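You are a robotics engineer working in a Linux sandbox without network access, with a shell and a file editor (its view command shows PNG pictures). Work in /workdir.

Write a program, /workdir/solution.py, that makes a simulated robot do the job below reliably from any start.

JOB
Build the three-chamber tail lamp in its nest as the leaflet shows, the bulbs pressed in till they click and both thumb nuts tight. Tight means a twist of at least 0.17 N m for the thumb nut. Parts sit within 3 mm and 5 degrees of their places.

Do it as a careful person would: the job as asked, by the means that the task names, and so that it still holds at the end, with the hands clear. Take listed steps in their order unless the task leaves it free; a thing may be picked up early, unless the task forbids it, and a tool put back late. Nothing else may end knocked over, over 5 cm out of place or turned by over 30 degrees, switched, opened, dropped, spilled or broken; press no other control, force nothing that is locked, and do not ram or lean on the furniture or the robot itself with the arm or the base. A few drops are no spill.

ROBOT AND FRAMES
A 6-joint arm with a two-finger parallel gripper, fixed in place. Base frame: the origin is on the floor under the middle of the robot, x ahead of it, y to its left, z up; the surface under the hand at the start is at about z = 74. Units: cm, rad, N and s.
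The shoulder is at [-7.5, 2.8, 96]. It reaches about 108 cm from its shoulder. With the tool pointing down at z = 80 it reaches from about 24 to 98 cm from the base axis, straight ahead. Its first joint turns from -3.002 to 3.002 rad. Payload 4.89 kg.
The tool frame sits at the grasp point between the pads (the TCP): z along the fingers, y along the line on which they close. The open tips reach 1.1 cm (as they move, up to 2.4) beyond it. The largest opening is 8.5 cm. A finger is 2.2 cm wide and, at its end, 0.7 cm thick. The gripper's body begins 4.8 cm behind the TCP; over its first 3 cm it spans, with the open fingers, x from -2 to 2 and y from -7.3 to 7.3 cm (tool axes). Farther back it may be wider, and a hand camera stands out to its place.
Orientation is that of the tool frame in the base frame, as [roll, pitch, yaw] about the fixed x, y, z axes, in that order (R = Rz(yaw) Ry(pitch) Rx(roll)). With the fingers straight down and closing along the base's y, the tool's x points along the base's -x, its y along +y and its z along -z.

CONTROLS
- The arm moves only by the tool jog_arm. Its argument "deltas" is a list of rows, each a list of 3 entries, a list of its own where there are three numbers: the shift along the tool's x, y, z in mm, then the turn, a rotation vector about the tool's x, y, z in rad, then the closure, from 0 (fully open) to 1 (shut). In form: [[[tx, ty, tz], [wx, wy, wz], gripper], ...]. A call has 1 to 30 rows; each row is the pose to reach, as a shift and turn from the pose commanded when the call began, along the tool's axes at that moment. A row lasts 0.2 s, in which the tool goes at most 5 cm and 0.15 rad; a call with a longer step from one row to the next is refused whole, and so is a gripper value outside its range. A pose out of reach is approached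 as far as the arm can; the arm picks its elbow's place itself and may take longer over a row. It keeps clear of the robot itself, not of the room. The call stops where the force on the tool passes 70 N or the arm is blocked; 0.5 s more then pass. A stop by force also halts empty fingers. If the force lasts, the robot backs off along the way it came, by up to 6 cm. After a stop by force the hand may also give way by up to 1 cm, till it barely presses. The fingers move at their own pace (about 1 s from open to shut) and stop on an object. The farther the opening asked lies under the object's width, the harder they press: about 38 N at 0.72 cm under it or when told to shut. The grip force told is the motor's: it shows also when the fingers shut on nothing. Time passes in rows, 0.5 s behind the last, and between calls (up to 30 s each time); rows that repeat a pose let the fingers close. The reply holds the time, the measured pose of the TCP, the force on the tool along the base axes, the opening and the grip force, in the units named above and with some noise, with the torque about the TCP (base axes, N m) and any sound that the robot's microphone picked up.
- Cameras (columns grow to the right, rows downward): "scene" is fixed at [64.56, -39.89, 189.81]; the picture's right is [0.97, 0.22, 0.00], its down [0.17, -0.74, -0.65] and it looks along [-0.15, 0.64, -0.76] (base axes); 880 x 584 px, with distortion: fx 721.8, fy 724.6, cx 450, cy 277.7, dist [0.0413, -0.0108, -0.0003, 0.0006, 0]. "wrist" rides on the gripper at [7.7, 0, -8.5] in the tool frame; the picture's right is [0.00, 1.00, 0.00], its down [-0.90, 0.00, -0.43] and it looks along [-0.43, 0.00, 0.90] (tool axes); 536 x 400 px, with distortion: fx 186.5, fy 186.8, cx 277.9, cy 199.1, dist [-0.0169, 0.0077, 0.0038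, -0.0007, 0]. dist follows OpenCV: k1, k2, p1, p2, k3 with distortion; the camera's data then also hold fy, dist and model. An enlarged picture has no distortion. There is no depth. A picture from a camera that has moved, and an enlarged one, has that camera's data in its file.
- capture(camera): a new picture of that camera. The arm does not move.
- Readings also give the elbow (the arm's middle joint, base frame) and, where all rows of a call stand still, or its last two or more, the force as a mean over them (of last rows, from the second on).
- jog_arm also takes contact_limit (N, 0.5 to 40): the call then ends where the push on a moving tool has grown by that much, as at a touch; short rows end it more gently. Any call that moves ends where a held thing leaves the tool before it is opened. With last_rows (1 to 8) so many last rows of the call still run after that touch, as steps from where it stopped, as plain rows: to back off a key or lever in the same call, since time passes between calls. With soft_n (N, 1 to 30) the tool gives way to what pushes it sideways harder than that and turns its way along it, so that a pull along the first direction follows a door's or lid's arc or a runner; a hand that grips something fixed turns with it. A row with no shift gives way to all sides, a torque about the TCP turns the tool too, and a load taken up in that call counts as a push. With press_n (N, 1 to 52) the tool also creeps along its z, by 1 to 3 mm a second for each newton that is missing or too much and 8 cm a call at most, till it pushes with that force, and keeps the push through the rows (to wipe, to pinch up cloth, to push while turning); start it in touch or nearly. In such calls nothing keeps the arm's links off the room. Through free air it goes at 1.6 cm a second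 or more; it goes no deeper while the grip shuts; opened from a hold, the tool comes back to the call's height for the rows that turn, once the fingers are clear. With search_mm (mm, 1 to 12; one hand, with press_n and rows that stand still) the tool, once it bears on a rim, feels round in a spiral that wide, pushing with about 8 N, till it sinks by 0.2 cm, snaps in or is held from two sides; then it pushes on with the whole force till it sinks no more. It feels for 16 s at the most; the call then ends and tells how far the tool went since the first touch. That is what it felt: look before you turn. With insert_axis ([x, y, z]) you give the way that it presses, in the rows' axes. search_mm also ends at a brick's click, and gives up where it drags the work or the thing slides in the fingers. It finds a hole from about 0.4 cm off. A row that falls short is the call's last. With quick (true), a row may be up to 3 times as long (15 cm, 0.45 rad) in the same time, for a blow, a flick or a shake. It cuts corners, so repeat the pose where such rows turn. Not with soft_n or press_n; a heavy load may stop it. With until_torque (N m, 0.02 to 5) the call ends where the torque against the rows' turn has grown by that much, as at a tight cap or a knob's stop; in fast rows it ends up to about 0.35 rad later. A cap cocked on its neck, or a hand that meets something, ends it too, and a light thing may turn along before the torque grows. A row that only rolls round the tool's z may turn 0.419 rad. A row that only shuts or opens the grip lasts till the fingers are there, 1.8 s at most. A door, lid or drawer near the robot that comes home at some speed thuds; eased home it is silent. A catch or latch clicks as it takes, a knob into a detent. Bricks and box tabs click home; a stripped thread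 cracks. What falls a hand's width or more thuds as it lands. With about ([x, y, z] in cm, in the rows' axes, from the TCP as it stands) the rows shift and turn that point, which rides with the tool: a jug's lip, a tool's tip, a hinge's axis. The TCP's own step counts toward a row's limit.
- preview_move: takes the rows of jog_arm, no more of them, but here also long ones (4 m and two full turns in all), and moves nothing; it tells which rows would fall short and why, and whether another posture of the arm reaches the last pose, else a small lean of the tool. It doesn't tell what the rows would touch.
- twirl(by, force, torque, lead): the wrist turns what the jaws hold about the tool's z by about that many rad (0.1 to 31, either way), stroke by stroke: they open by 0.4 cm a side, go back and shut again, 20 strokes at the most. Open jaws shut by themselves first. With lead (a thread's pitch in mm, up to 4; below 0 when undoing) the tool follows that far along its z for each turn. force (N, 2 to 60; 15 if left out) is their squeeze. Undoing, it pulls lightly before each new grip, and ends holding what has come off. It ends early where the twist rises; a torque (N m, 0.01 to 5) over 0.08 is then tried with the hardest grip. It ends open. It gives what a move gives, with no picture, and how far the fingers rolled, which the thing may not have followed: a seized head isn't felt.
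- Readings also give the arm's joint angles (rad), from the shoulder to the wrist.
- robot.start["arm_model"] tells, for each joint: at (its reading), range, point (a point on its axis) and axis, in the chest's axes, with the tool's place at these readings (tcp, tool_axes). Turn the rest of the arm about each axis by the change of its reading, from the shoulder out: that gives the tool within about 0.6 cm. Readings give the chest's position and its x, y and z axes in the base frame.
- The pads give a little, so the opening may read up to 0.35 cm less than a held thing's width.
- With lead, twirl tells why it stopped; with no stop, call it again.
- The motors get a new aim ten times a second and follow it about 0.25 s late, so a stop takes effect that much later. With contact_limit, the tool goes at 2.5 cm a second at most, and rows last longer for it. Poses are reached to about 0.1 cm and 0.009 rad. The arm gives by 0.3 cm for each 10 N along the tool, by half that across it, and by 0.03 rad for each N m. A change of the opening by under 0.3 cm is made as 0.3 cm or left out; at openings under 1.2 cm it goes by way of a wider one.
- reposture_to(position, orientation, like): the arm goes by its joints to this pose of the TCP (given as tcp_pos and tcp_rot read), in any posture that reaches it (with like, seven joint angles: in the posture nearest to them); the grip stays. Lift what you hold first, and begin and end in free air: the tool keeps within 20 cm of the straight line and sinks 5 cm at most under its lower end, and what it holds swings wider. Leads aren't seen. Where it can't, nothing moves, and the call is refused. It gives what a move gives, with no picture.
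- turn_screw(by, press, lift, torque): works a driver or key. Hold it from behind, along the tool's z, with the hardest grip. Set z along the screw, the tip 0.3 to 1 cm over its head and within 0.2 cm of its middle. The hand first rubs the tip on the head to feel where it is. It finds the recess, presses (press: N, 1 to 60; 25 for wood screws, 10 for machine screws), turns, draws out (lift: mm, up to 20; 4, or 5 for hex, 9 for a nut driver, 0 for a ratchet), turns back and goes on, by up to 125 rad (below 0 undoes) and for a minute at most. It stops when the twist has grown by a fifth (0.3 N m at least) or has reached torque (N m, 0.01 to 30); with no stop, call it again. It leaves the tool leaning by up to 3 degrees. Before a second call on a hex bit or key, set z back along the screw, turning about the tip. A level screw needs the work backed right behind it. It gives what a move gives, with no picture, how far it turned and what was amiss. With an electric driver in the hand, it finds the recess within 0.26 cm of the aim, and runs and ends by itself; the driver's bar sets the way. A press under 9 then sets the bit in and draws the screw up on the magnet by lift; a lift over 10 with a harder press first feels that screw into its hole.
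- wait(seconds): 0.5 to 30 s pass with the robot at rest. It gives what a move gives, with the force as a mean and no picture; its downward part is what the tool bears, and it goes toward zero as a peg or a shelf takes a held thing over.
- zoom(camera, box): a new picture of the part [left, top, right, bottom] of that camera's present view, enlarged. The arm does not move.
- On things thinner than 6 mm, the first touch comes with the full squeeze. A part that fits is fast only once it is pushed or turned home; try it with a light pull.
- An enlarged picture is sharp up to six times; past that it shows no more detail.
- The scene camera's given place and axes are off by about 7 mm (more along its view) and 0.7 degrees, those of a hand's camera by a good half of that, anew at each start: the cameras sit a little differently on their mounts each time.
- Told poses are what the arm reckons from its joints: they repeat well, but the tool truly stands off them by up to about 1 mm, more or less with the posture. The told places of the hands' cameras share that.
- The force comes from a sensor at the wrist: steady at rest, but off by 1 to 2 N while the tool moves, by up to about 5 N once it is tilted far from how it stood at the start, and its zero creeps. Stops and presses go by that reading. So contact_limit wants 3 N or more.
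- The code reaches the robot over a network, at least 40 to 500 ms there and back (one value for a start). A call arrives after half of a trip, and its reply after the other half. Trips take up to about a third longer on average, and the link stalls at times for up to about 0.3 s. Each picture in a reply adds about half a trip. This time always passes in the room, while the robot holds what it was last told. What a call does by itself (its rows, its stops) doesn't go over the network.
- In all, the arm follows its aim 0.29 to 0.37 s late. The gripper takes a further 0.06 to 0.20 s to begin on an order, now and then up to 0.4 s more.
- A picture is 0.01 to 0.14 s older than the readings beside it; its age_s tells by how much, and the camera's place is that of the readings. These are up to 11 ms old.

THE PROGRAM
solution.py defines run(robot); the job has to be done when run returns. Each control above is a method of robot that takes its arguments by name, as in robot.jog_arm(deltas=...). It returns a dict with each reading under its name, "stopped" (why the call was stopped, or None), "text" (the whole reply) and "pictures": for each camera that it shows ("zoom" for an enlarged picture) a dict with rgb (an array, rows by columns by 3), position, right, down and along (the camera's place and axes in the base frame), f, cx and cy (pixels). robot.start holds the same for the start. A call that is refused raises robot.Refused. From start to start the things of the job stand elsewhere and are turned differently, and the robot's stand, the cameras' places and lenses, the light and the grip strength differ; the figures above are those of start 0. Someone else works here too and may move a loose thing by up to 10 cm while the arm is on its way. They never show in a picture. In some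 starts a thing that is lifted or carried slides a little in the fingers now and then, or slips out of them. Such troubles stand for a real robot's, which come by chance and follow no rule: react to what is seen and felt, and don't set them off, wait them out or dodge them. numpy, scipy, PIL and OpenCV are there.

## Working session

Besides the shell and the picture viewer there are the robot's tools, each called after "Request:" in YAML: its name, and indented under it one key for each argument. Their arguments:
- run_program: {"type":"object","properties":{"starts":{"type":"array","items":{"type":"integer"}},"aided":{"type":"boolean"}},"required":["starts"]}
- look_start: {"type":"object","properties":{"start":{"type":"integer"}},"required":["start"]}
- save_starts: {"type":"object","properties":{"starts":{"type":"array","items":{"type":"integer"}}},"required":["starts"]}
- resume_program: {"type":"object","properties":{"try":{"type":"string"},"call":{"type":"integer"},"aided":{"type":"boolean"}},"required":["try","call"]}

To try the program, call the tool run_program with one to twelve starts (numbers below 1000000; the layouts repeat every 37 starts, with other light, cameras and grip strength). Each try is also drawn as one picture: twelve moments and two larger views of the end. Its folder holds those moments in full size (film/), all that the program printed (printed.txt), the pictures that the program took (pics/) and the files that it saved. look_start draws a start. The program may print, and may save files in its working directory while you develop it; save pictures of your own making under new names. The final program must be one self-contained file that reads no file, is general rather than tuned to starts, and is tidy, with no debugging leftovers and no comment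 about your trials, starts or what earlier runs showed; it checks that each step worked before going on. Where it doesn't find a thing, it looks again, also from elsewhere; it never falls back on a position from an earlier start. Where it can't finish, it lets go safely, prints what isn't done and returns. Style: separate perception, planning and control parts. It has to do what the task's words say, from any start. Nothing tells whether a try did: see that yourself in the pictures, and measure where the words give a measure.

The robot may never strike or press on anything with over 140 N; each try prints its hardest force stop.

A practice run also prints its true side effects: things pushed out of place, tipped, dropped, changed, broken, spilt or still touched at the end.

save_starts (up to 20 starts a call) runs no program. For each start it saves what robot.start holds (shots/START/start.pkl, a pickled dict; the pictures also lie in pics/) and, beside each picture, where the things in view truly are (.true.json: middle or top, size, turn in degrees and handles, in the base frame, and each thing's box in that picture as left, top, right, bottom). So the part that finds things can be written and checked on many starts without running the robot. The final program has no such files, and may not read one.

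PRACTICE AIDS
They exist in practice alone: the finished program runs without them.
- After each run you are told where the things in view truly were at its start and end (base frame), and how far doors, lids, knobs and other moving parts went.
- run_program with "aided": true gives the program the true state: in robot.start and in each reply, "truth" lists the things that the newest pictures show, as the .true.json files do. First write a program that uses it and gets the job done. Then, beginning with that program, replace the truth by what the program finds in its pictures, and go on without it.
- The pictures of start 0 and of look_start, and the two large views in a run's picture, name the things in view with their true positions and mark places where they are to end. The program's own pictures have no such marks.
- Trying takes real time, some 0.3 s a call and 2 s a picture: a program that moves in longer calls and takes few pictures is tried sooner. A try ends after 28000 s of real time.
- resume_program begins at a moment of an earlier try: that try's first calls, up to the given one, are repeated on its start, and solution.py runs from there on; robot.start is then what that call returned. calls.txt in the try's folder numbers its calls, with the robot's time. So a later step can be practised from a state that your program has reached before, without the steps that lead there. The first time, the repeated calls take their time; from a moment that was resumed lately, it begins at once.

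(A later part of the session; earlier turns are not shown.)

```bash
cd /workdir && cat src/f_job.py
```

```text
# ======================================================================================
# The job: getting to know the bench
# ======================================================================================

# Places over which to look at the bench: x and y in the nest's frame, and how the camera is turned.
MAIN_STATIONS = [(-38, -8, 0), (-36, 14, 0), (0, -8, 0), (0, 8, 0), (36, 14, 0), (38, -8, 0)]
SIDE_STATIONS = [(52, 6, 0.6), (40, 26, 0.6), (28, 24, 1.2), (16, 10, 0), (-16, 10, 0), (-28, 24, -1.2),
                 (-42, 24, -0.6), (-52, 2, -0.6), (-18, -14, 0), (18, -14, 0)]
LOOK_DISTANCES = {"reflector": 22, "bulb": 20, "gasket": 25, "lens": 22, "bezel": 25, "nut": 20}


class Workplace:
    """The robot together with what it knows of the bench."""

    def __init__(self, robot):
        self.arm = Arm(robot)
        self.cameras = Cameras(robot, self.arm)
        self.kinematics = Kinematics(robot.start)
        self.router = Router(self.kinematics)
        self.first_view = View(robot.start["pictures"]["scene"])
        self.nest = None
        self.leaflet = None
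        self.things = []
        self.clutter = []
        self.mat_points = np.zeros((0, 3))
        self.held = None
        self.hold = None
        self.lost = []
        self.upset = set()
        self.nest_views = []

    @property
    def table_z(self):
        return self.nest.pose[2, 3] - NEST_THICKNESS if self.nest else TABLE_Z

    @property
    def load(self):
        return carry(self.hold, outer_points(self.held.kind)) if self.held else None

    def loose(self):
        return [thing for thing in self.things if not thing.fitted and thing is not self.held]

    def on_nest(self, x=0.0, y=0.0, z=0.0):
        return self.nest.pose @ make_pose((x, y, z))

    def solids(self, ignored=None):
        """The bodies of the known things that stand on the bench."""
        things = [thing for thing in (self.nest, self.leaflet, *self.things) if thing not in (None, self.held, ignored)]
        return [solid for thing in things for solid in thing.bulk()]

    def obstacles(self, ignored=None):
        return self.solids(ignored) + self.clutter

    def clearance(self):
        return Clearance(self.obstacles(), self.table_z)

    def route(self, goal):
        opening = max(self.arm.opening, self.arm.asked_opening)
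        return self.router.route(self.arm.pose, goal, self.clearance(), opening, self.load)

    def travel(self, *goals):
        """Goes to the first of the goals that has a clear way."""
        clearance = self.clearance()
        for goal, reachable in zip(goals, self.kinematics.reaches(goals)):
            if reachable and (len(goals) == 1 or clearance.of_hand([goal], self.arm.opening, self.load) > 1):
                way = self.route(goal)
                if way:
                    self.arm.follow(way)
                    return goal
        raise Setback("there is no clear way")

    def viewpoints(self, point, distance, facing=None, slant=0.0):
        """Poses from which to look at the point, the wanted one first."""
        outward = heading(self.kinematics.outward(point))
        facing = outward if facing is None else facing
        options = [(facing + swivel, slant + more, distance * farther)
                   for more, farther in ((0, 1), (0.2, 1), (0.4, 1.1), (0.6, 1.3), (0.8, 1.6))
                   for swivel in (0, wrap(outward - facing), 0.5, -0.5, 1.0, -1.0)]
        return [viewpoint(point, reach, direction, lean) for direction, lean, reach in options]

    def first_looks(self):
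        """Views in which to seek the nest: those of the start, then new ones from high over the robot's front."""
        yield self.first_view
        yield self.cameras.wide
        for direction in (0.0, -0.8, 0.8):
            self.travel(make_pose(50 * level(direction) + UP * (TABLE_Z + 36), hand_down(direction)))
            yield self.cameras.scene()
            yield self.cameras.wrist()

    def get_bearings(self):
        """Finds the nest and the leaflet roughly."""
        for view in self.first_looks():
            nest = find_nest(view, (50, 0), 85)
            leaflet = None if nest is None else find_leaflet([view], nest)
            if leaflet is not None:
                self.nest, self.leaflet = Thing("bare nest", nest), Thing("leaflet", leaflet)
                return
        raise Setback("the nest and its leaflet are not to be seen")

    def calibrate(self):
        """Finds the nest's exact pose and the true seat of the hand's camera, from views all round the nest."""
        facing = heading(self.nest.pose[:3, 1])
        self.travel(*self.viewpoints(carry(self.nest.pose, (0, -2, 2)), 27, facing))
        rough = find_nest(self.cameras.wrist(), self.nest.position, 25)
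        if rough is not None:
            self.leaflet.pose = rough @ inverse(self.nest.pose) @ self.leaflet.pose
            self.nest.pose = rough
        views = [self.cameras.close_up(carry(self.nest.pose, box_corners((-16, 16), (-5, 5), (0,))))]
        for swivel, distance, slant in ((-1.45, 19, 0.1), (-0.5, 15, 0.75), (0, 15, 0.1), (0.5, 15, 0.75),
                                        (1.45, 19, 0.1)):
            self.travel(*self.viewpoints(carry(self.nest.pose, (0, 0, 2)), distance, facing + swivel, slant))
            views.append(self.cameras.close_up(carry(self.nest.pose, box_corners((-9, 9), (-5, 5), (1,)))))
        mount, pose, support = calibrate_mount(views, self.nest.pose)
        dbg("mount", mount[:3, 3], turn_vector(mount[:3, :3]), brief(pose), support)  #DEV
        if support < 0.6:
            raise Setback("the views of the nest do not agree")
        self.cameras.mount, self.nest.pose = mount, pose

    def survey(self, stations):
        """Looks over the bench from stations given in the nest's frame."""
        views = []
        for x, y, swivel in stations:
            try:
                self.travel(*self.viewpoints(self.on_nest(x, y)[:3, 3], 32, heading(self.nest.pose[:3, 1]) + swivel))
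            except Setback:
                continue
            views += self.cameras.panorama()
        if not views:
            raise Setback("no place from which to look over the bench is in reach")
        leaflet = find_leaflet(views, self.nest.pose, self.leaflet.pose)
        if leaflet is not None:
            self.leaflet.pose = leaflet
        chart = self.refresh(views, self.on_nest(0, 5, 0.5), (68, 38))
        self.mat_points = np.vstack([self.mat_points, chart.points[~chart.grown(~chart.bench(), 4)][::37]])

    def refresh(self, views, frame, halves, *unlisted):
        """Brings the list of loose things and the clutter up to date with what the views show."""
        fixed = [self.nest, self.leaflet] + [thing for thing in self.things if thing.fitted]
        chart = Overhead(views, frame, halves, 0.2, [solid for thing in fixed for solid in thing.bulk()])
        for thing in self.loose():
            if chart.read(chart.valid, carry(thing.pose, outer_points(thing.kind))).mean() > 0.7:
                if not still_there(thing, best_views(views, thing.position)):
                    dbg("   gone", thing.name, brief(thing.pose))  #DEV
                    self.things.remove(thing)
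        found, clutter = find_things(chart, self.table_z, [*self.loose(), *unlisted])
        self.things += found
        self.clutter = [solid for solid in self.clutter if chart.read(chart.valid, solid.middle[None]) < 0.5] + clutter
        dbg("   refresh: new", [(t.name, t.position.round(1), round(t.support, 2)) for t in found], len(self.clutter), "clutter")  #DEV
        return chart

    def look_round(self, point, distance, *unlisted):
        """Looks down on a place and takes stock of what lies round it."""
        self.travel(*self.viewpoints(point, distance))
        view = self.cameras.close_up(point + box_corners((-10, 10), (-10, 10), (0,)))
        self.refresh([view], make_pose((*point[:2], self.table_z + 1.5)), (24, 24), *unlisted)

    def find(self, kind, colour):
        """The loose part of this kind, freshly seen; it is sought ever more widely if it is not where it was."""
        def alike(things):
            return [thing for thing in things if (thing.kind, thing.colour) == (kind, colour)]

        for thing in alike(self.lost):
            self.lost.remove(thing)
            if self.seek(thing):
                return thing
        for stations in (None, None, MAIN_STATIONS, SIDE_STATIONS, MAIN_STATIONS):
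            if stations:
                self.survey(stations)
            for thing in sorted(alike(self.loose()),
                                key=lambda thing: flat_distance(thing.position, self.nest.position) - 40 * thing.support):
                self.look_round(thing.position, LOOK_DISTANCES[kind])
                if thing in self.things and self.locate(thing):
                    return thing
                self.look_round(thing.position, 36)
            if stations and not alike(self.loose()):
                for place in self.odd_patches(kind):
                    thing = Thing(kind, make_pose(place), colour)
                    if self.seek(thing):
                        return thing
        raise Impasse(f"{colour} {kind}: it is not to be seen on the bench".strip())

    def odd_patches(self, kind):
        """Places where the bench shows something unknown that is big enough to be such a part, and then the nest."""
        least = 0.3 * np.ptp(SHAPES[kind].corners, axis=0).max()
        patches = [solid for solid in self.clutter if solid.radius > least
                   and self.kinematics.reaches(self.viewpoints(solid.middle, 32)[:1])[0]]
        return [solid.middle for solid in sorted(patches, key=lambda solid: solid.radius)[:6]] + [self.nest.position]

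    def locate(self, thing):
        """Fixes the pose of the part under the camera; a part that does not bear this out is struck off."""
        views = [self.close_up(thing)]
        if thing.kind == "bulb":
            across = [heading(thing.pose[:3, 2]) + side for side in (-np.pi / 2, np.pi / 2)]
            across.sort(key=lambda facing: -level(facing) @ self.kinematics.outward(thing.position))
            self.travel(*self.viewpoints(thing.position, 16, across[0], 0.7))
            views.append(self.close_up(thing))
            thing.pose, thing.support = fit_lying_bulb(thing, views, self.table_z, views[0].blockers, True)
        else:
            thing.pose, thing.support = fit_level(thing.kind, views, thing.pose, 0.7)
        dbg("located", thing.name, brief(thing.pose), round(thing.support, 2))  #DEV
        show("locate " + thing.name, views, [(thing.shape, thing.pose)])  #DEV
        if thing.support > (0.5 if thing.kind in ROUND else 0.7) and thing.kind not in self.upset:
            return True
        self.things.remove(thing)
        return self.examine(thing) and self.enter(thing)

    def lose(self, thing):
        """Strikes a part off the list; it lies somewhere near its last pose, and maybe not as it should."""
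        thing.fitted = False
        if thing in self.things:
            self.things.remove(thing)
        self.lost.append(thing)
        self.upset.add(thing.kind)

    def enter(self, thing):
        """Puts a part on the list and takes stock of what lies round it."""
        self.things = [other for other in self.things if other.fitted or other.kind != thing.kind
                       or flat_distance(other.position, thing.position) > 1.5]
        self.look_round(thing.position, 30, thing)
        self.things.append(thing)
        return True

    def seek(self, thing):
        """Looks for a stray part on the nest, if it was last near there, and round its last place."""
        last = make_pose((*thing.position[:2], self.table_z + 1.5))
        if (np.abs(carry(inverse(self.nest.pose), thing.position)[:2]) < (22, 12)).all():
            if self.seek_on_nest(thing, self.look_over_nest()):
                return self.enter(thing)
        thing.pose = last
        views = self.look_about(thing.position, 32, 13 + thing.shape.radius / 2)
        traces = [Trace(view, thing, self.solids()) for view in views]
        return self.fit_anyhow(thing, traces, 16, 0.3) and self.examine(thing) and self.enter(thing)

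    def seek_on_nest(self, thing, views):
        """Tells a part on or by the nest from the rest by what has changed there."""
        thing.pose = self.on_nest(0, 0, 2)
        loose = [solid for other in self.loose() for solid in other.bulk()]
        traces = [Trace(view, thing, loose, changes(view, before, thing.position[2]))
                  for view, before in zip(views, self.nest_views)]
        dump(f"nest{_shots[0] + 1}", (views, self.nest_views))  #DEV
        return self.fit_anyhow(thing, traces, 22, 0.25) and self.examine(thing, traces)

    def examine(self, thing, traces=()):
        """Fixes the pose of a part that is not on the list from close views all round, however it lies."""
        middle = carry(thing.pose, thing.shape.corners.mean(0))
        views = self.look_about(middle, LOOK_DISTANCES[thing.kind] - 2, thing.shape.radius + 1.5)
        traces = [*traces, *[Trace(view, thing, self.solids()) for view in views]]
        return self.fit_anyhow(thing, traces, thing.shape.radius + 2, 0.42, thing.pose)

    def fit_anyhow(self, thing, traces, reach, least, *hints):
        dump(f"stray{_shots[0] + 1}", (thing, [t.view for t in traces], [t.fit for t in traces], reach, self.things, self.nest, self.leaflet))  #DEV
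        thing.pose, thing.support = fit_anyhow(thing, traces, reach, self.solids(), self.table_z, hints)
        dbg("stray", thing.name, brief(thing.pose), round(thing.support, 2))  #DEV
        show("stray " + thing.name, [t.view for t in traces[-3:]], [(thing.shape, thing.pose)])  #DEV
        return thing.support > least

    def look_about(self, point, distance, half):
        """Views of a place from its left, from above and from its right."""
        self.arm.asked_opening = FULL_OPENING
        outward = heading(self.kinematics.outward(point))
        views = []
        for swivel, slant in ((-1.2, 0.6), (0, 0), (1.2, 0.6)):
            self.travel(*self.viewpoints(point, distance, outward + swivel, slant))
            views.append(self.cameras.close_up(point + np.vstack([ring(half, z) for z in (-1, 1)])))
            views[-1].blockers += self.leaflet.bulk()
        return views

    def look_over_nest(self):
        """Three views of the nest, from the same places each time."""
        self.arm.asked_opening = FULL_OPENING
        views = []
        for index, (x, slant) in enumerate(((-12, 0.5), (0, 0.0), (12, 0.5))):
            options = self.viewpoints(self.on_nest(x, 0, 2)[:3, 3], 28, heading(self.nest.pose[:3, 1]), slant)
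            self.travel(*[view.tool for view in self.nest_views[index:index + 1]], *options)
            views.append(self.cameras.close_up(carry(self.nest.pose, box_corners((-19, 19), (-8, 8), (2,)))))
        return views

    def watch_nest(self):
        """Takes the views of the nest by which a part that falls on it can later be told from the rest."""
        self.nest_views = self.look_over_nest()

    def sits(self, part):
        """Whether the nest shows the part at its pose, at a glance or else at a closer look."""
        views = self.look_over_nest()
        pose, support = fit_pose(part.shape, views, part.pose, (0.2, 0.2, 0.2, 0.005, 0.02, 0.02), reach=0.3)
        dbg("sits", part.name, brief(inverse(part.pose) @ pose), round(support, 2), round(mismatch(part.kind, pose, part.pose), 2))  #DEV
        show("sits", views, [(part.shape, pose)])  #DEV
        if support < 0.58 or mismatch(part.kind, pose, part.pose) > 0.28:
            seen = Thing(part.kind, part.pose, part.colour)
            if not self.seek_on_nest(seen, views) or mismatch(part.kind, seen.pose, part.pose) > 0.3:
                return False
        self.nest_views = views
        return True

    def close_up(self, thing):
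        """An enlarged view of a part; what else is known to stand in front of it is left out of any fit."""
        view = self.cameras.close_up(np.vstack([carry(thing.pose, thing.shape.corners),
                                                thing.position + box_corners(*[(-1.7, 1.7)] * 3)]))
        near = [other for other in (self.leaflet, *self.things) if other is not thing and other is not self.held]
        view.blockers += [solid for other in near if other.kind not in PLATES for solid in other.bulk()]
        return view
```

```bash
cd /workdir && sed -i 's/if support < 0.6:/if support < 0.72:/' src/f_job.py && cat src/g_handle.py src/h_build.py
```

```text
# ======================================================================================
# The job: taking and setting down
# ======================================================================================

class Handler:
    """Takes parts from the bench, keeps track of them in the hand, and sets them down."""
    SQUEEZE = 0.5

    def __init__(self, work):
        self.work, self.arm = work, work.arm
        self.width = 0.0

    def planner(self, obstacles=None):
        work = self.work
        return GraspPlanner(work.kinematics, work.obstacles() if obstacles is None else obstacles, work.table_z)

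    def fetch(self, kind, colour, targets):
        """Finds a part and takes it so that it can go to one of the targets, shifting or righting it first if need be."""
        work = self.work
        for _ in range(6):
            thing = work.find(kind, colour)
            planner = self.planner(work.obstacles(thing))
            grasp = (planner.direct(thing, targets) or planner.any_grasp(thing)
                     or self.planner(work.solids(thing)).any_grasp(thing))
            if grasp is None:
                self.drag(thing)
                continue
            self.pick(thing, grasp)
            if grasp.final and self.planner().landing(kind, work.hold, self.width, targets)[0] is not None:
                return thing
            self.park(targets)
        raise Setback("no hold was found from which it goes to its seat")

    def drag(self, thing):
        """Draws a part that the fingers cannot get round into the open, with their tips set on it."""
        work, arm = self.work, self.arm
        pose, way = self.planner(work.obstacles(thing)).dragging(thing)
        if pose is None:
            raise Setback("there is no room for the fingers at it")
        dbg("drag", thing.name, brief(pose), way)  #DEV
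        arm.asked_opening = 0
        work.travel(shifted(pose, UP * 3))
        arm.grip(0)
        thing.pose = shifted(thing.pose, way)
        work.lose(thing)
        arm.feel(make_pose((*pose[:2, 3], work.table_z + tip_reach(0)), pose[:3, :3]), 3, 0.15)
        arm.slide(way, 3)
        arm.shift(UP * GraspPlanner.LIFT)

    def pick(self, thing, grasp):
        work, arm = self.work, self.arm
        dbg("pick", thing.name, brief(grasp.pose), "open", grasp.opening, "final", grasp.final, "cost", grasp.cost)  #DEV
        arm.asked_opening = grasp.opening
        work.travel(backed(grasp.pose, GraspPlanner.LIFT))
        arm.grip(grasp.opening)
        view = work.close_up(thing)
        pose, support = fit_pose(thing.shape, [view], thing.pose, (0.2, 0.2, 0.02, 0.01, 0.01, 0.05), reach=0.3)
        dbg("pre-grasp", brief(pose), round(support, 2), "moved", pose[:3, 3] - thing.position)  #DEV
        show("pre " + thing.name, [view], [(thing.shape, pose)])  #DEV
        if support < 0.5 or flat_distance(pose[:3, 3], thing.position) > 0.4:
            raise Setback("it is no longer where it was seen")
        goal = pose @ inverse(thing.pose) @ grasp.pose
        goal = make_pose((*goal[:2, 3], grasp.pose[2, 3]),
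                         rot_z(turn_vector(goal[:3, :3] @ grasp.pose[:3, :3].T)[2]) @ grasp.pose[:3, :3])
        thing.pose = pose
        arm.move(backed(goal, GraspPlanner.LIFT))
        touched = arm.feel(goal, 5, 0.25)
        if arm.pose[2, 3] > goal[2, 3] + (0.25 if touched else 0.4):
            arm.move(backed(goal, GraspPlanner.LIFT))
            work.lose(thing)
            raise Setback("the fingers met something on their way down")
        if touched:
            arm.shift(UP * 0.1)
        arm.grip(grasp.width - self.SQUEEZE)
        self.width = grasp.width
        if not self.gripping():
            self.let_go()
            work.lose(thing)
            raise Setback("the fingers did not close on it")
        work.held, work.hold = thing, inverse(goal) @ thing.pose
        work.hold[(0, 2), 3] = (inverse(arm.pose) @ thing.pose)[(0, 2), 3]
        arm.shift(UP * GraspPlanner.LIFT, 0.9)
        self.inspect(0.2)

    def gripping(self):
        return max(self.width - self.SQUEEZE, 0) + 0.1 < self.arm.opening < self.width + 0.3

    def check_grip(self):
        if not self.gripping():
            raise Setback("it has slipped out of the fingers")

    def inspect(self, leeway=0.07):
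        """Measures how the held part sits in the fingers."""
        work, thing = self.work, self.work.held
        self.check_grip()
        thing.pose = self.arm.pose @ work.hold
        view = work.close_up(thing)
        thing.pose = view.tool @ work.hold
        dump(f"held{_shots[0] + 1}", (thing, view, work.nest))  #DEV
        pose, support, slid = fit_held(thing, view, leeway)
        dbg("in hand", thing.name, round(support, 2), "SLID" * bool(slid))  #DEV
        show("held " + thing.name, [view], [(thing.shape, pose)])  #DEV
        if support < 0.45:
            raise Setback("it does not show in the fingers as it should")
        thing.pose, work.hold = pose, inverse(view.tool) @ pose

    def tool_for(self, pose, rise=0.0):
        """The tool's pose that holds the part this far over a pose."""
        return shifted(pose, UP * rise) @ inverse(self.work.hold)

    def height_over(self, target):
        return float((self.arm.pose @ self.work.hold)[2, 3] - target[2, 3])

    def hover(self, targets):
        """Carries the held part over the best of the targets and lines it up; returns that target."""
        kind = self.work.held.kind
        target = self.planner().landing(kind, self.work.hold, self.width, targets)[0]
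        if target is None:
            raise Setback("it cannot be set down as it is held")
        self.work.travel(self.tool_for(target, HOVER_HEIGHTS[kind] + 0.5))
        self.inspect()
        self.arm.settle(self.tool_for(target, HOVER_HEIGHTS[kind]))
        return target

    def lower(self, target, height, step=0.15):
        """Lowers the held part to a height over the target, or till it touches; returns the height reached."""
        self.arm.feel(self.tool_for(target, height), 4, step)
        self.check_grip()
        dbg("lowered to", round(self.height_over(target), 3), "force", self.arm.force, self.arm.reading["ft_torque"])  #DEV
        return self.height_over(target)

    def ease_down(self, target, height, enough, step=0.15):
        """Lowers the held part into its seat; where it meets a rim over the height enough, it feels round for the way."""
        if self.lower(target, height, step) > enough:
            self.arm.press(4, search_mm=3)
            self.check_grip()
            dbg("searched", round(self.height_over(target), 3), (inverse(target) @ self.arm.pose @ self.work.hold)[:2, 3])  #DEV
            if self.height_over(target) > enough:
                raise Setback("it does not go into its seat")

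    def press(self, target, force, wobble=0.0):
        self.arm.press(force, self.tool_for(target)[:3, 3], wobble)
        dbg("pressed", force, round(self.height_over(target), 3))  #DEV

    def let_go(self):
        """Opens a little and rises clear of the part."""
        work, arm = self.work, self.arm
        if work.held:
            work.held.pose = arm.pose @ work.hold
        work.held = None
        arm.grip(min(max(arm.opening, self.width) + 2 * GraspPlanner.RELEASE_GAP, FULL_OPENING))
        arm.move(backed(arm.pose, GraspPlanner.LIFT), 0.9)

    def park(self, targets):
        """Lays the held part on a free spot of the mat, from where it can be taken better."""
        work, thing = self.work, self.work.held
        spots = work.mat_points * (1, 1, 0) + UP * work.table_z
        easy = work.kinematics.points[0] + 62 * work.kinematics.outward(thing.position)
        spots = sorted(spots, key=lambda spot: flat_distance(spot, easy) + 0.3 * flat_distance(spot, thing.position))
        target = self.planner().parking(thing.kind, work.hold, self.width, spots, targets)
        if target is None:
            self.put_aside()
            return
        dbg("park", brief(target))  #DEV
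        self.lower(self.hover([target]), -0.2 if thing.kind in PLATES else -0.05)
        self.let_go()
        if thing.kind in work.upset:
            work.lose(thing)

    def put_aside(self):
        """Sets the held part down by feel on the nearest free spot of the mat, however it sits in the fingers."""
        work, arm, thing = self.work, self.arm, self.work.held
        here = arm.pose @ work.hold
        room = Clearance(work.obstacles(), -np.inf)
        outline = carry(here, outer_points(thing.kind)) - here[:3, 3]
        lowest = min(outline[:, 2].min(), carry(arm.pose, Clearance.hand(arm.opening)[:, :3])[:, 2].min() - here[2, 3])
        spots = work.mat_points * (1, 1, 0) + UP * (work.table_z - lowest)
        spots = sorted(spots, key=lambda spot: flat_distance(spot, here[:3, 3]))
        goals = (shifted(arm.pose, spot - here[:3, 3]) for spot in spots if room.of_points(spot + outline) > 2.5)
        goals = [shifted(goal, UP * 3) for goal in itertools.islice(goals, 40)]
        arm.feel(shifted(work.travel(*goals), -UP * 3), 4, 0.15)
        self.let_go()
        work.lose(thing)

    def recover(self):
        """After a setback: rises clear of everything, and notes where a part that is gone was last held."""
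        work, arm = self.work, self.arm
        if work.held and not self.gripping():
            work.held.pose = arm.pose @ work.hold
            work.lose(work.held)
            work.held = None
        arm.unload()
        self.rise(13)

    def rise(self, height):
        """Takes the tool straight up to this height over the bench, if it is lower."""
        rise = self.work.table_z + height - self.arm.pose[2, 3]
        if rise > 0:
            self.arm.feel(shifted(self.arm.pose, UP * rise), 15)


# ======================================================================================
# The job: the lamp, step by step
# ======================================================================================

@dataclass
class Step:
    """One part of the leaflet, with its place along the nest."""
    kind: str
    colour: str = ""
    x: float = 0.0
    part: Thing = None

    @property
    def name(self):
        return f"{self.colour} {self.kind} at {self.x:+.0f} cm".strip()


def leaflet_steps():
    """The steps in their order; the first nut is tried once more after the second."""
    nuts = [Step("nut", "", x) for x in STUDS]
    return [Step("reflector"),
            *[Step("bulb", "orange" if colour == "orange" else "clear", x) for colour, x in CHAMBERS.items()],
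            Step("gasket"),
            *[Step("lens", colour, x) for colour, x in CHAMBERS.items()],
            Step("bezel"),
            *nuts, nuts[0]]


class Assembly:
    """Brings each part to its seat, makes it fast there and checks that it is."""
    ATTEMPTS = 8
    TWIST = 0.25
    # Where the fingertips press on the long parts, and how high these points lie over the nest's plate.
    PRESS_POINTS = {"reflector": (7.9, POCKET_FLOOR + 1.6), "bezel": (9.9, BEZEL_TOP)}

    def __init__(self, work):
        self.work, self.arm = work, work.arm
        self.handler = Handler(work)

    def seat(self, step):
        return self.work.on_nest(step.x, 0, SEAT_HEIGHTS[step.kind])

    def persist(self, name, action):
        """Tries an action till it works."""
        for attempt in range(self.ATTEMPTS):
            try:
                if attempt:
                    self.handler.recover()
                return action(attempt)
            except Setback as setback:
                print(f"{name}: {setback}")
                dbg("SETBACK", name, setback)  #DEV
        raise Impasse(f"{name}: every try has failed")

    def prepare(self):
        self.persist("finding the nest", lambda attempt: self.work.get_bearings())
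        self.persist("measuring the nest", lambda attempt: self.work.calibrate())
        self.persist("looking over the bench", lambda attempt: self.work.survey(MAIN_STATIONS))
        self.persist("looking at the nest", lambda attempt: self.work.watch_nest())

    def do(self, step):
        def attempt_step(attempt):
            if step.part is None:
                self.place(step, afresh=attempt % 2 == 0)
            {"bulb": self.snap_in, "nut": self.tighten}.get(step.kind, self.bed_down)(step)

        self.persist(step.name, attempt_step)

    def withdraw(self):
        """Sets down whatever is still held and takes the hand clear of the work."""
        def attempt_withdrawal(attempt):
            self.handler.recover()
            if self.work.held:
                self.handler.put_aside()
            self.handler.rise(25)

        self.persist("clearing the hand", attempt_withdrawal)

    def place(self, step, afresh):
        """Sets the part in its seat and lets go. With afresh, a part that is still held is first taken anew."""
        handler = self.handler
        targets = seat_poses(step.kind, self.seat(step))
        if afresh and self.work.held:
            handler.put_aside()
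        part = self.work.held or handler.fetch(step.kind, step.colour, targets)
        target = handler.hover(targets)
        {"bulb": self.insert_bulb, "gasket": self.insert_gasket, "bezel": self.insert_bezel,
         "nut": self.insert_nut}.get(step.kind, self.insert_loose_fit)(target)
        handler.let_go()
        part.pose, part.fitted, step.part = target, True, part
        self.work.nest.kind = "nest"

    def insert_loose_fit(self, target):
        self.handler.ease_down(target, -0.15, 0.18)

    def insert_bezel(self, target):
        """The bezel goes over the lenses first, then over the studs."""
        self.handler.ease_down(target, 1.6, 1.75, step=0.1)
        self.handler.ease_down(target, -0.15, 0.18)

    def insert_gasket(self, target):
        """The gasket fits tightly round the reflector's cups; where it catches on the collars, it is worked over them."""
        self.handler.ease_down(target, 0.9, 1.35)
        for force, wobble in ((12, 0), (20, 0), (16, 0.2), (18, 0.35)):
            if self.handler.height_over(target) > 0.2:
                self.handler.press(target, force, wobble)
        self.arm.unload()

    def insert_bulb(self, target):
        """The slanted fingers have to stay over the cup, so the bulb slides the last bit by itself."""
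        self.arm.settle(self.handler.tool_for(target, BLADE_LENGTH + 0.3))
        self.handler.ease_down(target, 0.3, 0.45, step=0.05)

    def insert_nut(self, target):
        """The nut's neck goes over the stud before the thread begins."""
        self.arm.settle(self.handler.tool_for(target, STUD_TOP - BEZEL_TOP + 0.3))
        self.handler.ease_down(target, 0.55, 0.85, step=0.05)

    def reject(self, step, why):
        """The part is not in its seat after all: it has to be sought and taken again."""
        self.work.lose(step.part)
        step.part = None
        raise Setback(why)

    def touch(self, point, opening=0.0):
        """Sets the fingertips down on a point, or astride it along the nest; returns the height where they meet something."""
        arm = self.arm
        along = heading(self.work.nest.pose[:3, 0])
        poses = [make_pose(point + UP * bearing_reach(opening), hand_down(along + quarter * np.pi / 2))
                 for quarter in ((1, 3) if opening else range(4))]
        poses.sort(key=lambda pose: -np.trace(pose[:3, :3].T @ arm.pose[:3, :3]))
        arm.asked_opening = opening
        over = self.work.travel(*[shifted(pose, UP * 3.5) for pose in poses])
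        arm.grip(opening)
        arm.settle(shifted(over, -UP * 0.5))
        arm.feel(shifted(over, -UP * 4.1), 4, 0.1)
        dbg("touch at", round(self.height_over(point), 3))  #DEV
        return self.height_over(point)

    def height_over(self, point):
        return float(self.arm.pose[2, 3] - bearing_reach(self.arm.asked_opening) - point[2])

    def push(self, point, forces, done, wobble=0.0):
        """Presses ever harder on what the fingertips touch till done() holds, then lifts them."""
        for force in forces:
            self.arm.press(force, point, wobble * (force > forces[0]))
            dbg("pressed", force, round(self.height_over(point), 3), self.arm.clicks)  #DEV
            if done():
                break
        self.arm.unload()
        self.arm.shift(UP * 3)

    def press_gasket(self):
        """Pushes the gasket home straight, with a finger on either side of the middle cup."""
        point = self.work.on_nest(0, 0, GASKET_TOP)[:3, 3]
        if self.touch(point, 4.6) < 1.5:
            self.push(point, (15, 25, 35, 45, 52), lambda: self.height_over(point) < 0.1, wobble=0.25)

    def tamp(self, kind):
        """Presses down both ends of a long part lightly."""
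        x, z = self.PRESS_POINTS[kind]
        for side in (-1, 1):
            point = self.work.on_nest(side * x, 0, z)[:3, 3]
            if self.touch(point) < 2.5:
                self.push(point, (6, 12), lambda: self.height_over(point) < 0.1)

    def bed_down(self, step):
        """Makes sure that a part lies flat in its seat."""
        if step.kind == "gasket":
            self.press_gasket()
        if self.work.sits(step.part):
            return
        if step.kind in self.PRESS_POINTS:
            self.tamp(step.kind)
        if not self.work.sits(step.part):
            self.reject(step, "it does not lie in its seat")

    def snap_in(self, step):
        """Presses the bulb that stands in its socket till it clicks."""
        crown = step.part.position + UP * BULB_CROWN
        clicks = self.arm.clicks
        for _ in range(2):
            if not -0.25 < self.touch(crown) < 0.5:
                self.arm.shift(UP * 3)
                break
            self.push(crown, (12, 22, 32, 42, 52), lambda: self.arm.clicks > clicks)
            if self.arm.clicks > clicks:
                self.work.watch_nest()
                return
        self.reject(step, "it did not click into its socket")

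    def tighten(self, step):
        """Runs the nut down till the twist holds. The hand wanders as it twirls, so it is centred for each turn."""
        arm = self.arm
        top = step.part.position + UP * NUT_HEIGHT
        if not -0.25 < self.touch(top) < 1.0:
            arm.shift(UP * 3)
            self.reject(step, "it is not on its stud")
        arm.shift(UP * 1)
        grip = make_pose(step.part.position + UP * (0.5 + tip_reach(2.3)), swing(arm.pose[:3, 2], -UP) @ arm.pose[:3, :3])
        arm.grip(3.3)
        for _ in range(14):
            arm.settle(self.work.travel(grip))
            tight = arm.twirl(by=2 * np.pi, force=15, torque=self.TWIST, lead=THREAD_PITCH_MM)
            arm.grip(3.3)
            if tight:
                break
        else:
            raise Setback("it does not come tight")
        arm.shift(UP * 3)
        height = self.touch(top)
        arm.shift(UP * 3)
        if height > 0.2:
            raise Setback("it has come tight over its seat")
        self.work.watch_nest()


def run(robot):
    job = Assembly(Workplace(robot))
    steps = leaflet_steps()
    try:
        job.prepare()
        while steps:
            job.do(steps[0])
            steps.pop(0)
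    except Impasse as impasse:
        print(f"Stopped at {impasse}. Not done: {', '.join(dict.fromkeys(step.name for step in steps))}.")
    with contextlib.suppress(Impasse):
        job.withdraw()
```

```bash
cd /workdir && cat src/e_ctl.py src/z_dev.py build.py; cat dev/sm.sh dev/lg.sh
```

```text
# ======================================================================================
# Control
# ======================================================================================

class Setback(Exception):
    """A step did not work out; it may be tried again."""


class Impasse(Exception):
    """The job cannot go on."""


def ask(robot, control, **arguments):
    try:
        return getattr(robot, control)(**arguments)
    except robot.Refused as refusal:
        raise Setback(f"the robot refused: {refusal}") from refusal


class Arm:
    """Moves the tool to poses in the base frame and keeps the newest readings."""
    MAX_ROWS = 30
    GIVE = 0.035

    def __init__(self, robot):
        self.robot = robot
        self.asked_opening = FULL_OPENING
        self.clicks = 0
        self.note(robot.start)

    def note(self, reading):
        self.reading = reading
        self.clicks += any(sound in reading["text"].partition("heard")[2] for sound in ("snap", "click"))
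        self.pose = make_pose(reading["tcp_pos"], Rotation.from_euler("xyz", reading["tcp_rot"]).as_matrix())

    @property
    def opening(self):
        return float(np.clip(self.reading["grip_width"], 0, FULL_OPENING))

    @property
    def force(self):
        return np.array(self.reading["ft_force"], float)

    def jog(self, poses, **options):
        """One call through the poses; tells why it stopped, or None."""
        here = inverse(self.pose)
        closure = float(np.clip(1 - self.asked_opening / FULL_OPENING, 0, 1))
        steps = [here @ pose for pose in poses]
        rows = [[(10 * step[:3, 3]).tolist(), turn_vector(step[:3, :3]).tolist(), closure] for step in steps]
        self.note(ask(self.robot, "jog_arm", deltas=rows, **options))
        return self.reading["stopped"]

    def follow(self, poses):
        """Goes along a way through free air."""
        for first in range(0, len(poses), self.MAX_ROWS):
            stop = self.jog(poses[first:first + self.MAX_ROWS])
            if stop:
                raise Setback(f"the move was stopped: {stop}")

    def line(self, goal, step=1.5):
        turning = np.linalg.norm(turn_vector(self.pose[:3, :3].T @ goal[:3, :3]))
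        count = max(np.linalg.norm(goal[:3, 3] - self.pose[:3, 3]) / step, turning / 0.1, 1)
        return straight(self.pose, goal, int(np.ceil(count)))

    def move(self, goal, step=1.5):
        self.follow(self.line(goal, step) + [goal])

    def shift(self, offset, step=1.5):
        self.move(shifted(self.pose, offset), step)

    def settle(self, goal):
        """Moves to the goal; the joints stick and slip, so a miss to the side is worth another try or two."""
        self.move(goal)
        for _ in range(3):
            if flat_distance(self.pose[:3, 3], goal[:3, 3]) < 0.05:
                break
            self.jog(straight(self.pose, goal, 3)[1:2] * 2)

    def feel(self, goal, limit, step=0.3):
        """Goes straight to the goal unless something pushes back by limit N; tells whether it was stopped."""
        step = max(step, np.linalg.norm(goal[:3, 3] - self.pose[:3, 3]) / (self.MAX_ROWS - 2))
        return bool(self.jog(self.line(goal, step) + [goal], contact_limit=limit))

    def press(self, force, spot=None, wobble=0.0, **options):
        """Pushes down with this force. The tool, which gives sideways under load, stays over the spot or circles it."""
        pose = self.pose if spot is None else make_pose((*spot[:2], self.pose[2, 3]), self.pose[:3, :3])
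        circling = [shifted(pose, wobble * level(row * np.pi / 6)) for row in range(18 if wobble else 0)]
        return self.jog(circling + [pose] * 8, press_n=force, insert_axis=(-self.pose[2, :3]).tolist(), **options)

    def slide(self, offset, force):
        """Moves sideways while pushing down with this force; it ends where something stands in the way."""
        self.jog(self.line(shifted(self.pose, offset), 0.25), press_n=force, contact_limit=15,
                 insert_axis=(-self.pose[2, :3]).tolist())

    def unload(self):
        """Takes back the push that a press has left."""
        for _ in range(3):
            if self.force[2] > 4:
                self.jog([shifted(self.pose, UP * self.GIVE * self.force[2])] * 2)

    def grip(self, opening):
        self.asked_opening = float(np.clip(opening, 0, FULL_OPENING))
        self.jog([self.pose] * 3)

    def rest(self, seconds=0.5):
        self.note(ask(self.robot, "wait", seconds=seconds))

    def twirl(self, **options):
        """Turns what stands between the jaws; tells whether the twist has risen to the torque."""
        self.note(ask(self.robot, "twirl", **options))
        self.asked_opening = self.opening
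        return "twist" in (self.reading["stopped"] or "")


class Cameras:
    """Takes pictures. The hand camera's views carry the calibrated mount and the hand's own outline."""

    def __init__(self, robot, arm):
        self.robot, self.arm = robot, arm
        self.mount = np.eye(4)
        self.wide = View(robot.start["pictures"]["wrist"])
        self.tool_in_camera = inverse(self.wide.told) @ arm.pose

    def wrist(self, box=None):
        if box is None:
            picture = ask(self.robot, "capture", camera="wrist")["pictures"]["wrist"]
        else:
            picture = ask(self.robot, "zoom", camera="wrist", box=np.rint(box).astype(int).tolist())["pictures"]["zoom"]
        view = View(picture, self.mount)
        view.tool = self.arm.pose = view.told @ self.tool_in_camera
        view.blockers = [solid.at(view.tool) for solid in hand_solids(self.arm.opening)[:7]]
        return view

    def close_up(self, points, most=6.0):
        """An enlarged picture from the hand's camera that holds these points."""
        self.wide.pose = self.arm.pose @ CAMERA_IN_TOOL @ self.mount
        size = self.wide.size
        pixels = np.clip(self.wide.project(points), 0, size)
        half = size / 2 * np.clip(((np.ptp(pixels, axis=0) + 10) / size).max(), 1 / most, 1)
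        middle = np.clip((pixels.min(0) + pixels.max(0)) / 2, half, size - half)
        return self.wrist(np.r_[middle - half, middle + half])

    def panorama(self):
        """Two enlarged pictures of the band over the fingers."""
        width, height = self.wide.size * 0.57
        return [self.wrist((left, 0, left + width, height)) for left in (0, self.wide.size[0] - width)]

    def scene(self):
        return View(ask(self.robot, "capture", camera="scene")["pictures"]["scene"])




import pickle as _pk, time as _time, sys as _sys, traceback as _tb
_LOG = open("log.txt", "w") if __name__ != "sol" else _sys.stdout
np.set_printoptions(precision=3, suppress=True, linewidth=200)


def dbg(*a):
    print(*a, file=_LOG, flush=True)


class Recorder:
    def __init__(self, robot):
        self._r, self.start, self.Refused, self.n, self.truth, self.t = robot, robot.start, robot.Refused, CALL0, {}, 0

    def __getattr__(self, name):
        def call(**kw):
            r = getattr(self._r, name)(**kw)
            self.n += 1
            if "truth" in r:
                self.last_truth = r["truth"]
                for t in r["truth"] if isinstance(r["truth"], list) else []:
                    if "centre" in t:
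                        seen = self.truth.setdefault(t["name"], [])
                        if not any(np.abs(np.subtract(m, t["centre"])).max() < 0.25 for m in seen):
                            seen.append(t["centre"])
                            dbg("   TRUTH", t["name"], t["centre"], "yaw", t.get("yaw"), "tilt", t.get("tilt"))
            if "tcp_pos" in r:
                skip = ("time", "tcp_", "ft_", "grip", "joint", "elbow", "chest")
                extra = [l for l in r["text"].split("\n") if not l.startswith(skip)]
                o = {k: v for k, v in kw.items() if k not in ("deltas", "insert_axis")}
                dbg(f"  #{self.n} t{r['time']} {name[:5]}{len(kw.get('deltas', ''))}", o or "", r["tcp_pos"], "F", r["ft_force"], "T", r["ft_torque"], "w", r["grip_width"], r["gripper_force"], *extra)
            return r
        return call


_shots = [0]


def show(tag, views, items):
    """items: (shape, pose)"""
    ims = []
    for v in views:
        im = np.ascontiguousarray(v.rgb[..., ::-1])
        for k, (shape, pose) in enumerate(items):
            for u in v.project(visible_edges(v, shape, pose)[0]):
                cv2.circle(im, (int(u[0] * 8), int(u[1] * 8)), 6, ((255, 0, 255), (0, 255, 255), (255, 255, 0))[k % 3], -1, cv2.LINE_AA, 3)
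        ims.append(cv2.copyMakeBorder(im, 0, 600 - im.shape[0], 0, 0, 0)[:max(w.rgb.shape[0] for w in views)])
    _shots[0] += 1
    f = f"ov{_shots[0]:03d}_{tag.replace(' ', '_')}.jpg"
    cv2.imwrite(f, np.hstack(ims), [1, 88])
    dbg("  >", f)
    return f


def dump(name, obj):
    def slim(o):
        if isinstance(o, View):
            return ("view", {k: v for k, v in o.__dict__.items() if k not in ("smooth", "blockers")}, [(s.corners, s.planes) for s in o.blockers])
        if isinstance(o, Thing):
            return ("thing", dict(o.__dict__))
        if isinstance(o, (list, tuple)):
            return type(o)(slim(x) for x in o)
        if isinstance(o, dict):
            return {k: slim(x) for k, x in o.items()}
        return o
    _pk.dump(slim(obj), open(name + ".pkl", "wb"))


def undump(path):
    def fat(o):
        if isinstance(o, tuple) and len(o) and isinstance(o[0], str) and o[0] == "view":
            v = View.__new__(View)
            v.__dict__.update(o[1])
            v.smooth = cv2.GaussianBlur(v.rgb.astype(np.float32), (0, 0), 0.8)
            v.blockers = [Solid(*s) for s in o[2]]
            return v
        if isinstance(o, tuple) and len(o) and isinstance(o[0], str) and o[0] == "thing":
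            return Thing(**o[1])
        if isinstance(o, (list, tuple)):
            return type(o)(fat(x) for x in o)
        if isinstance(o, dict):
            return {k: fat(x) for k, x in o.items()}
        return o
    return fat(_pk.load(open(path, "rb")))


def brief(pose):
    return f"{pose[:3, 3].round(3)} z{pose[:3, 2].round(3)} h{np.degrees(heading(pose[:3, 0])):.2f}"


def checkpoint(work, index):
    work.arm.rest()
    dbg("CHECKPOINT step", index, "call", work.arm.robot.n)
    plain = lambda o: {k: v for k, v in o.__dict__.items()}
    d = plain(work)
    for k in ("arm", "cameras", "kinematics", "router"):
        d.pop(k)
    d["clutter"] = [s.corners for s in work.clutter]
    c = plain(work.cameras); c.pop("robot"); c.pop("arm")
    dump(f"ck{index}", (d, c, plain(work.kinematics), work.arm.asked_opening))


def restore(work, robot):
    d, c, k, opening = undump(f"/workdir/runs/{RESUME}/ck{FIRST}.pkl")
    work.upset = set()
    work.__dict__.update(d)
    work.clutter = [Solid(s) for s in d["clutter"]]
    work.arm = Arm(robot)
    work.arm.asked_opening = opening
    work.cameras = Cameras.__new__(Cameras)
    work.cameras.__dict__.update(c, robot=robot, arm=work.arm)
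    work.kinematics = Kinematics.__new__(Kinematics)
    work.kinematics.__dict__.update(k)
    work.router = Router(work.kinematics)


if RESUME:
    Workplace.__init__ = restore
    Assembly.prepare = lambda self: None
_steps, _do, _withdraw, _index = leaflet_steps, Assembly.do, Assembly.withdraw, [FIRST]
leaflet_steps = lambda: _steps()[FIRST:LAST + 1]


def _do2(self, step):
    checkpoint(self.work, _index[0])
    _do(self, step)
    _index[0] += 1


def _withdraw2(self):
    checkpoint(self.work, _index[0] if _index[0] > min(LAST, 11) else 99)
    _withdraw(self)
    self.work.cameras.scene()


Assembly.do, Assembly.withdraw = _do2, _withdraw2
_run = run


def run(robot):
    try:
        _run(Recorder(robot))
    except Exception:
        dbg(_tb.format_exc())
        raise
import sys, re, glob
# build.py [final] [extra files...]
args = sys.argv[1:]
final = 'final' in args
extra = [a for a in args if a.endswith('.py')]
files = sorted(glob.glob('/workdir/src/[a-y]_*.py'))
text = ''.join(open(f).read() for f in files)
if final:
    text = ''.join(l for l in text.splitlines(True) if '#DEV' not in l)
else:
    o = dict(a.split('=') for a in args if '=' in a)
    call = 0
    if 'resume' in o:
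        call = int(re.search(rf"CHECKPOINT step {o['first']} call (\d+)", open(f"/workdir/runs/{o['resume']}/log.txt").read()).group(1))
        print('resume', o['resume'], 'call', call)
    text += f"\nRESUME, FIRST, LAST, CALL0 = {o.get('resume')!r}, {o.get('first', 0)}, {o.get('last', 99)}, {call}\n"
    text += ''.join('\n' + open(f).read() for f in extra) + open('/workdir/src/z_dev.py').read()
open('/workdir/solution.py', 'w').write(text.rstrip('\n') + '\n')
if not final:
    open('/workdir/dev/sol.py', 'w').write(text)
compile(text, 'solution.py', 'exec')
print(len(text.splitlines()), 'lines')
#!/bin/bash
# sm.sh RUN...: one line per step
for r in "$@"; do echo "== $r"; grep -h -e "^lowered" -e "^pressed" -e "^searched" -e "^touch" -e "^sits" -e CHECKP -e SETBACK -e "^park" -e SLID -e "^stray" -e "^DROP" -e "stopped: the" -e "^twist" -e Error /workdir/runs/$r/log.txt | python3 -c "
import sys,re
s=sys.stdin.read()
s=re.sub(r' force \[.*','',s); s=re.sub(r'park .*','park',s); s=re.sub(r' *#\d+ .*fingers rolled: (\S+) .*stopped: (.{0,22}).*',r'twirl \1 \2',s)
s=re.sub(r'(\d\.\d\d)\d+',r'\1',s); s=re.sub(r' +',' ',s); s=re.sub(r'pressed (\d+) (\S+)( \d+)?',r'p\1:\2',s); s=s.replace('lowered to','L').replace('touch at','T')
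s=re.sub(r'stray [a-z ]* \[.*?\] z\[\s*\S+\s+\S+\s+(\S+)\s*\] h\S+',r'stray z\1',s); s=re.sub(r'SETBACK .*? cm ','!! ',s); s=re.sub(r'in hand .* SLID','slid',s)
s=re.sub(r'sits (.*?) \[(.*?)\] z\[.*?\] h\S+',r'sits[\2]',s)
print(s.replace('\n',' | ').replace('CHECKPOINT step','\n').replace(' call ','@'))"; done
#!/bin/bash
# lg.sh run [from-pattern] [width] [all]: the log without the noisy lines
f=/workdir/runs/$1/log.txt
sed -n "/${2:-.}/,\$p" $f | grep -v -e "sighting" -e "calib view" -e "    check" -e "leaflet score" -e "^  > " -e "refresh: new \[\] " | sed -e 's/np.float64//g; s/array//g; s/mean force: \[[^]]*\]//; s/stopped in row \([0-9]*\): the force on the tool changed by as much.*/TOUCH/; s/contact_limit/cl/; s/  */ /g' | if [ -z "$4" ]; then grep -v -E "jog_a[0-9]+ \[.*w [0-9.]+ [0-9.-]+ ?$" | sed 's/ T \[[^]]*\]//'; else cat; fi | cut -c1-${3:-200}
```

```bash
cd /workdir && python3 build.py
```

```text
2498 lines
```

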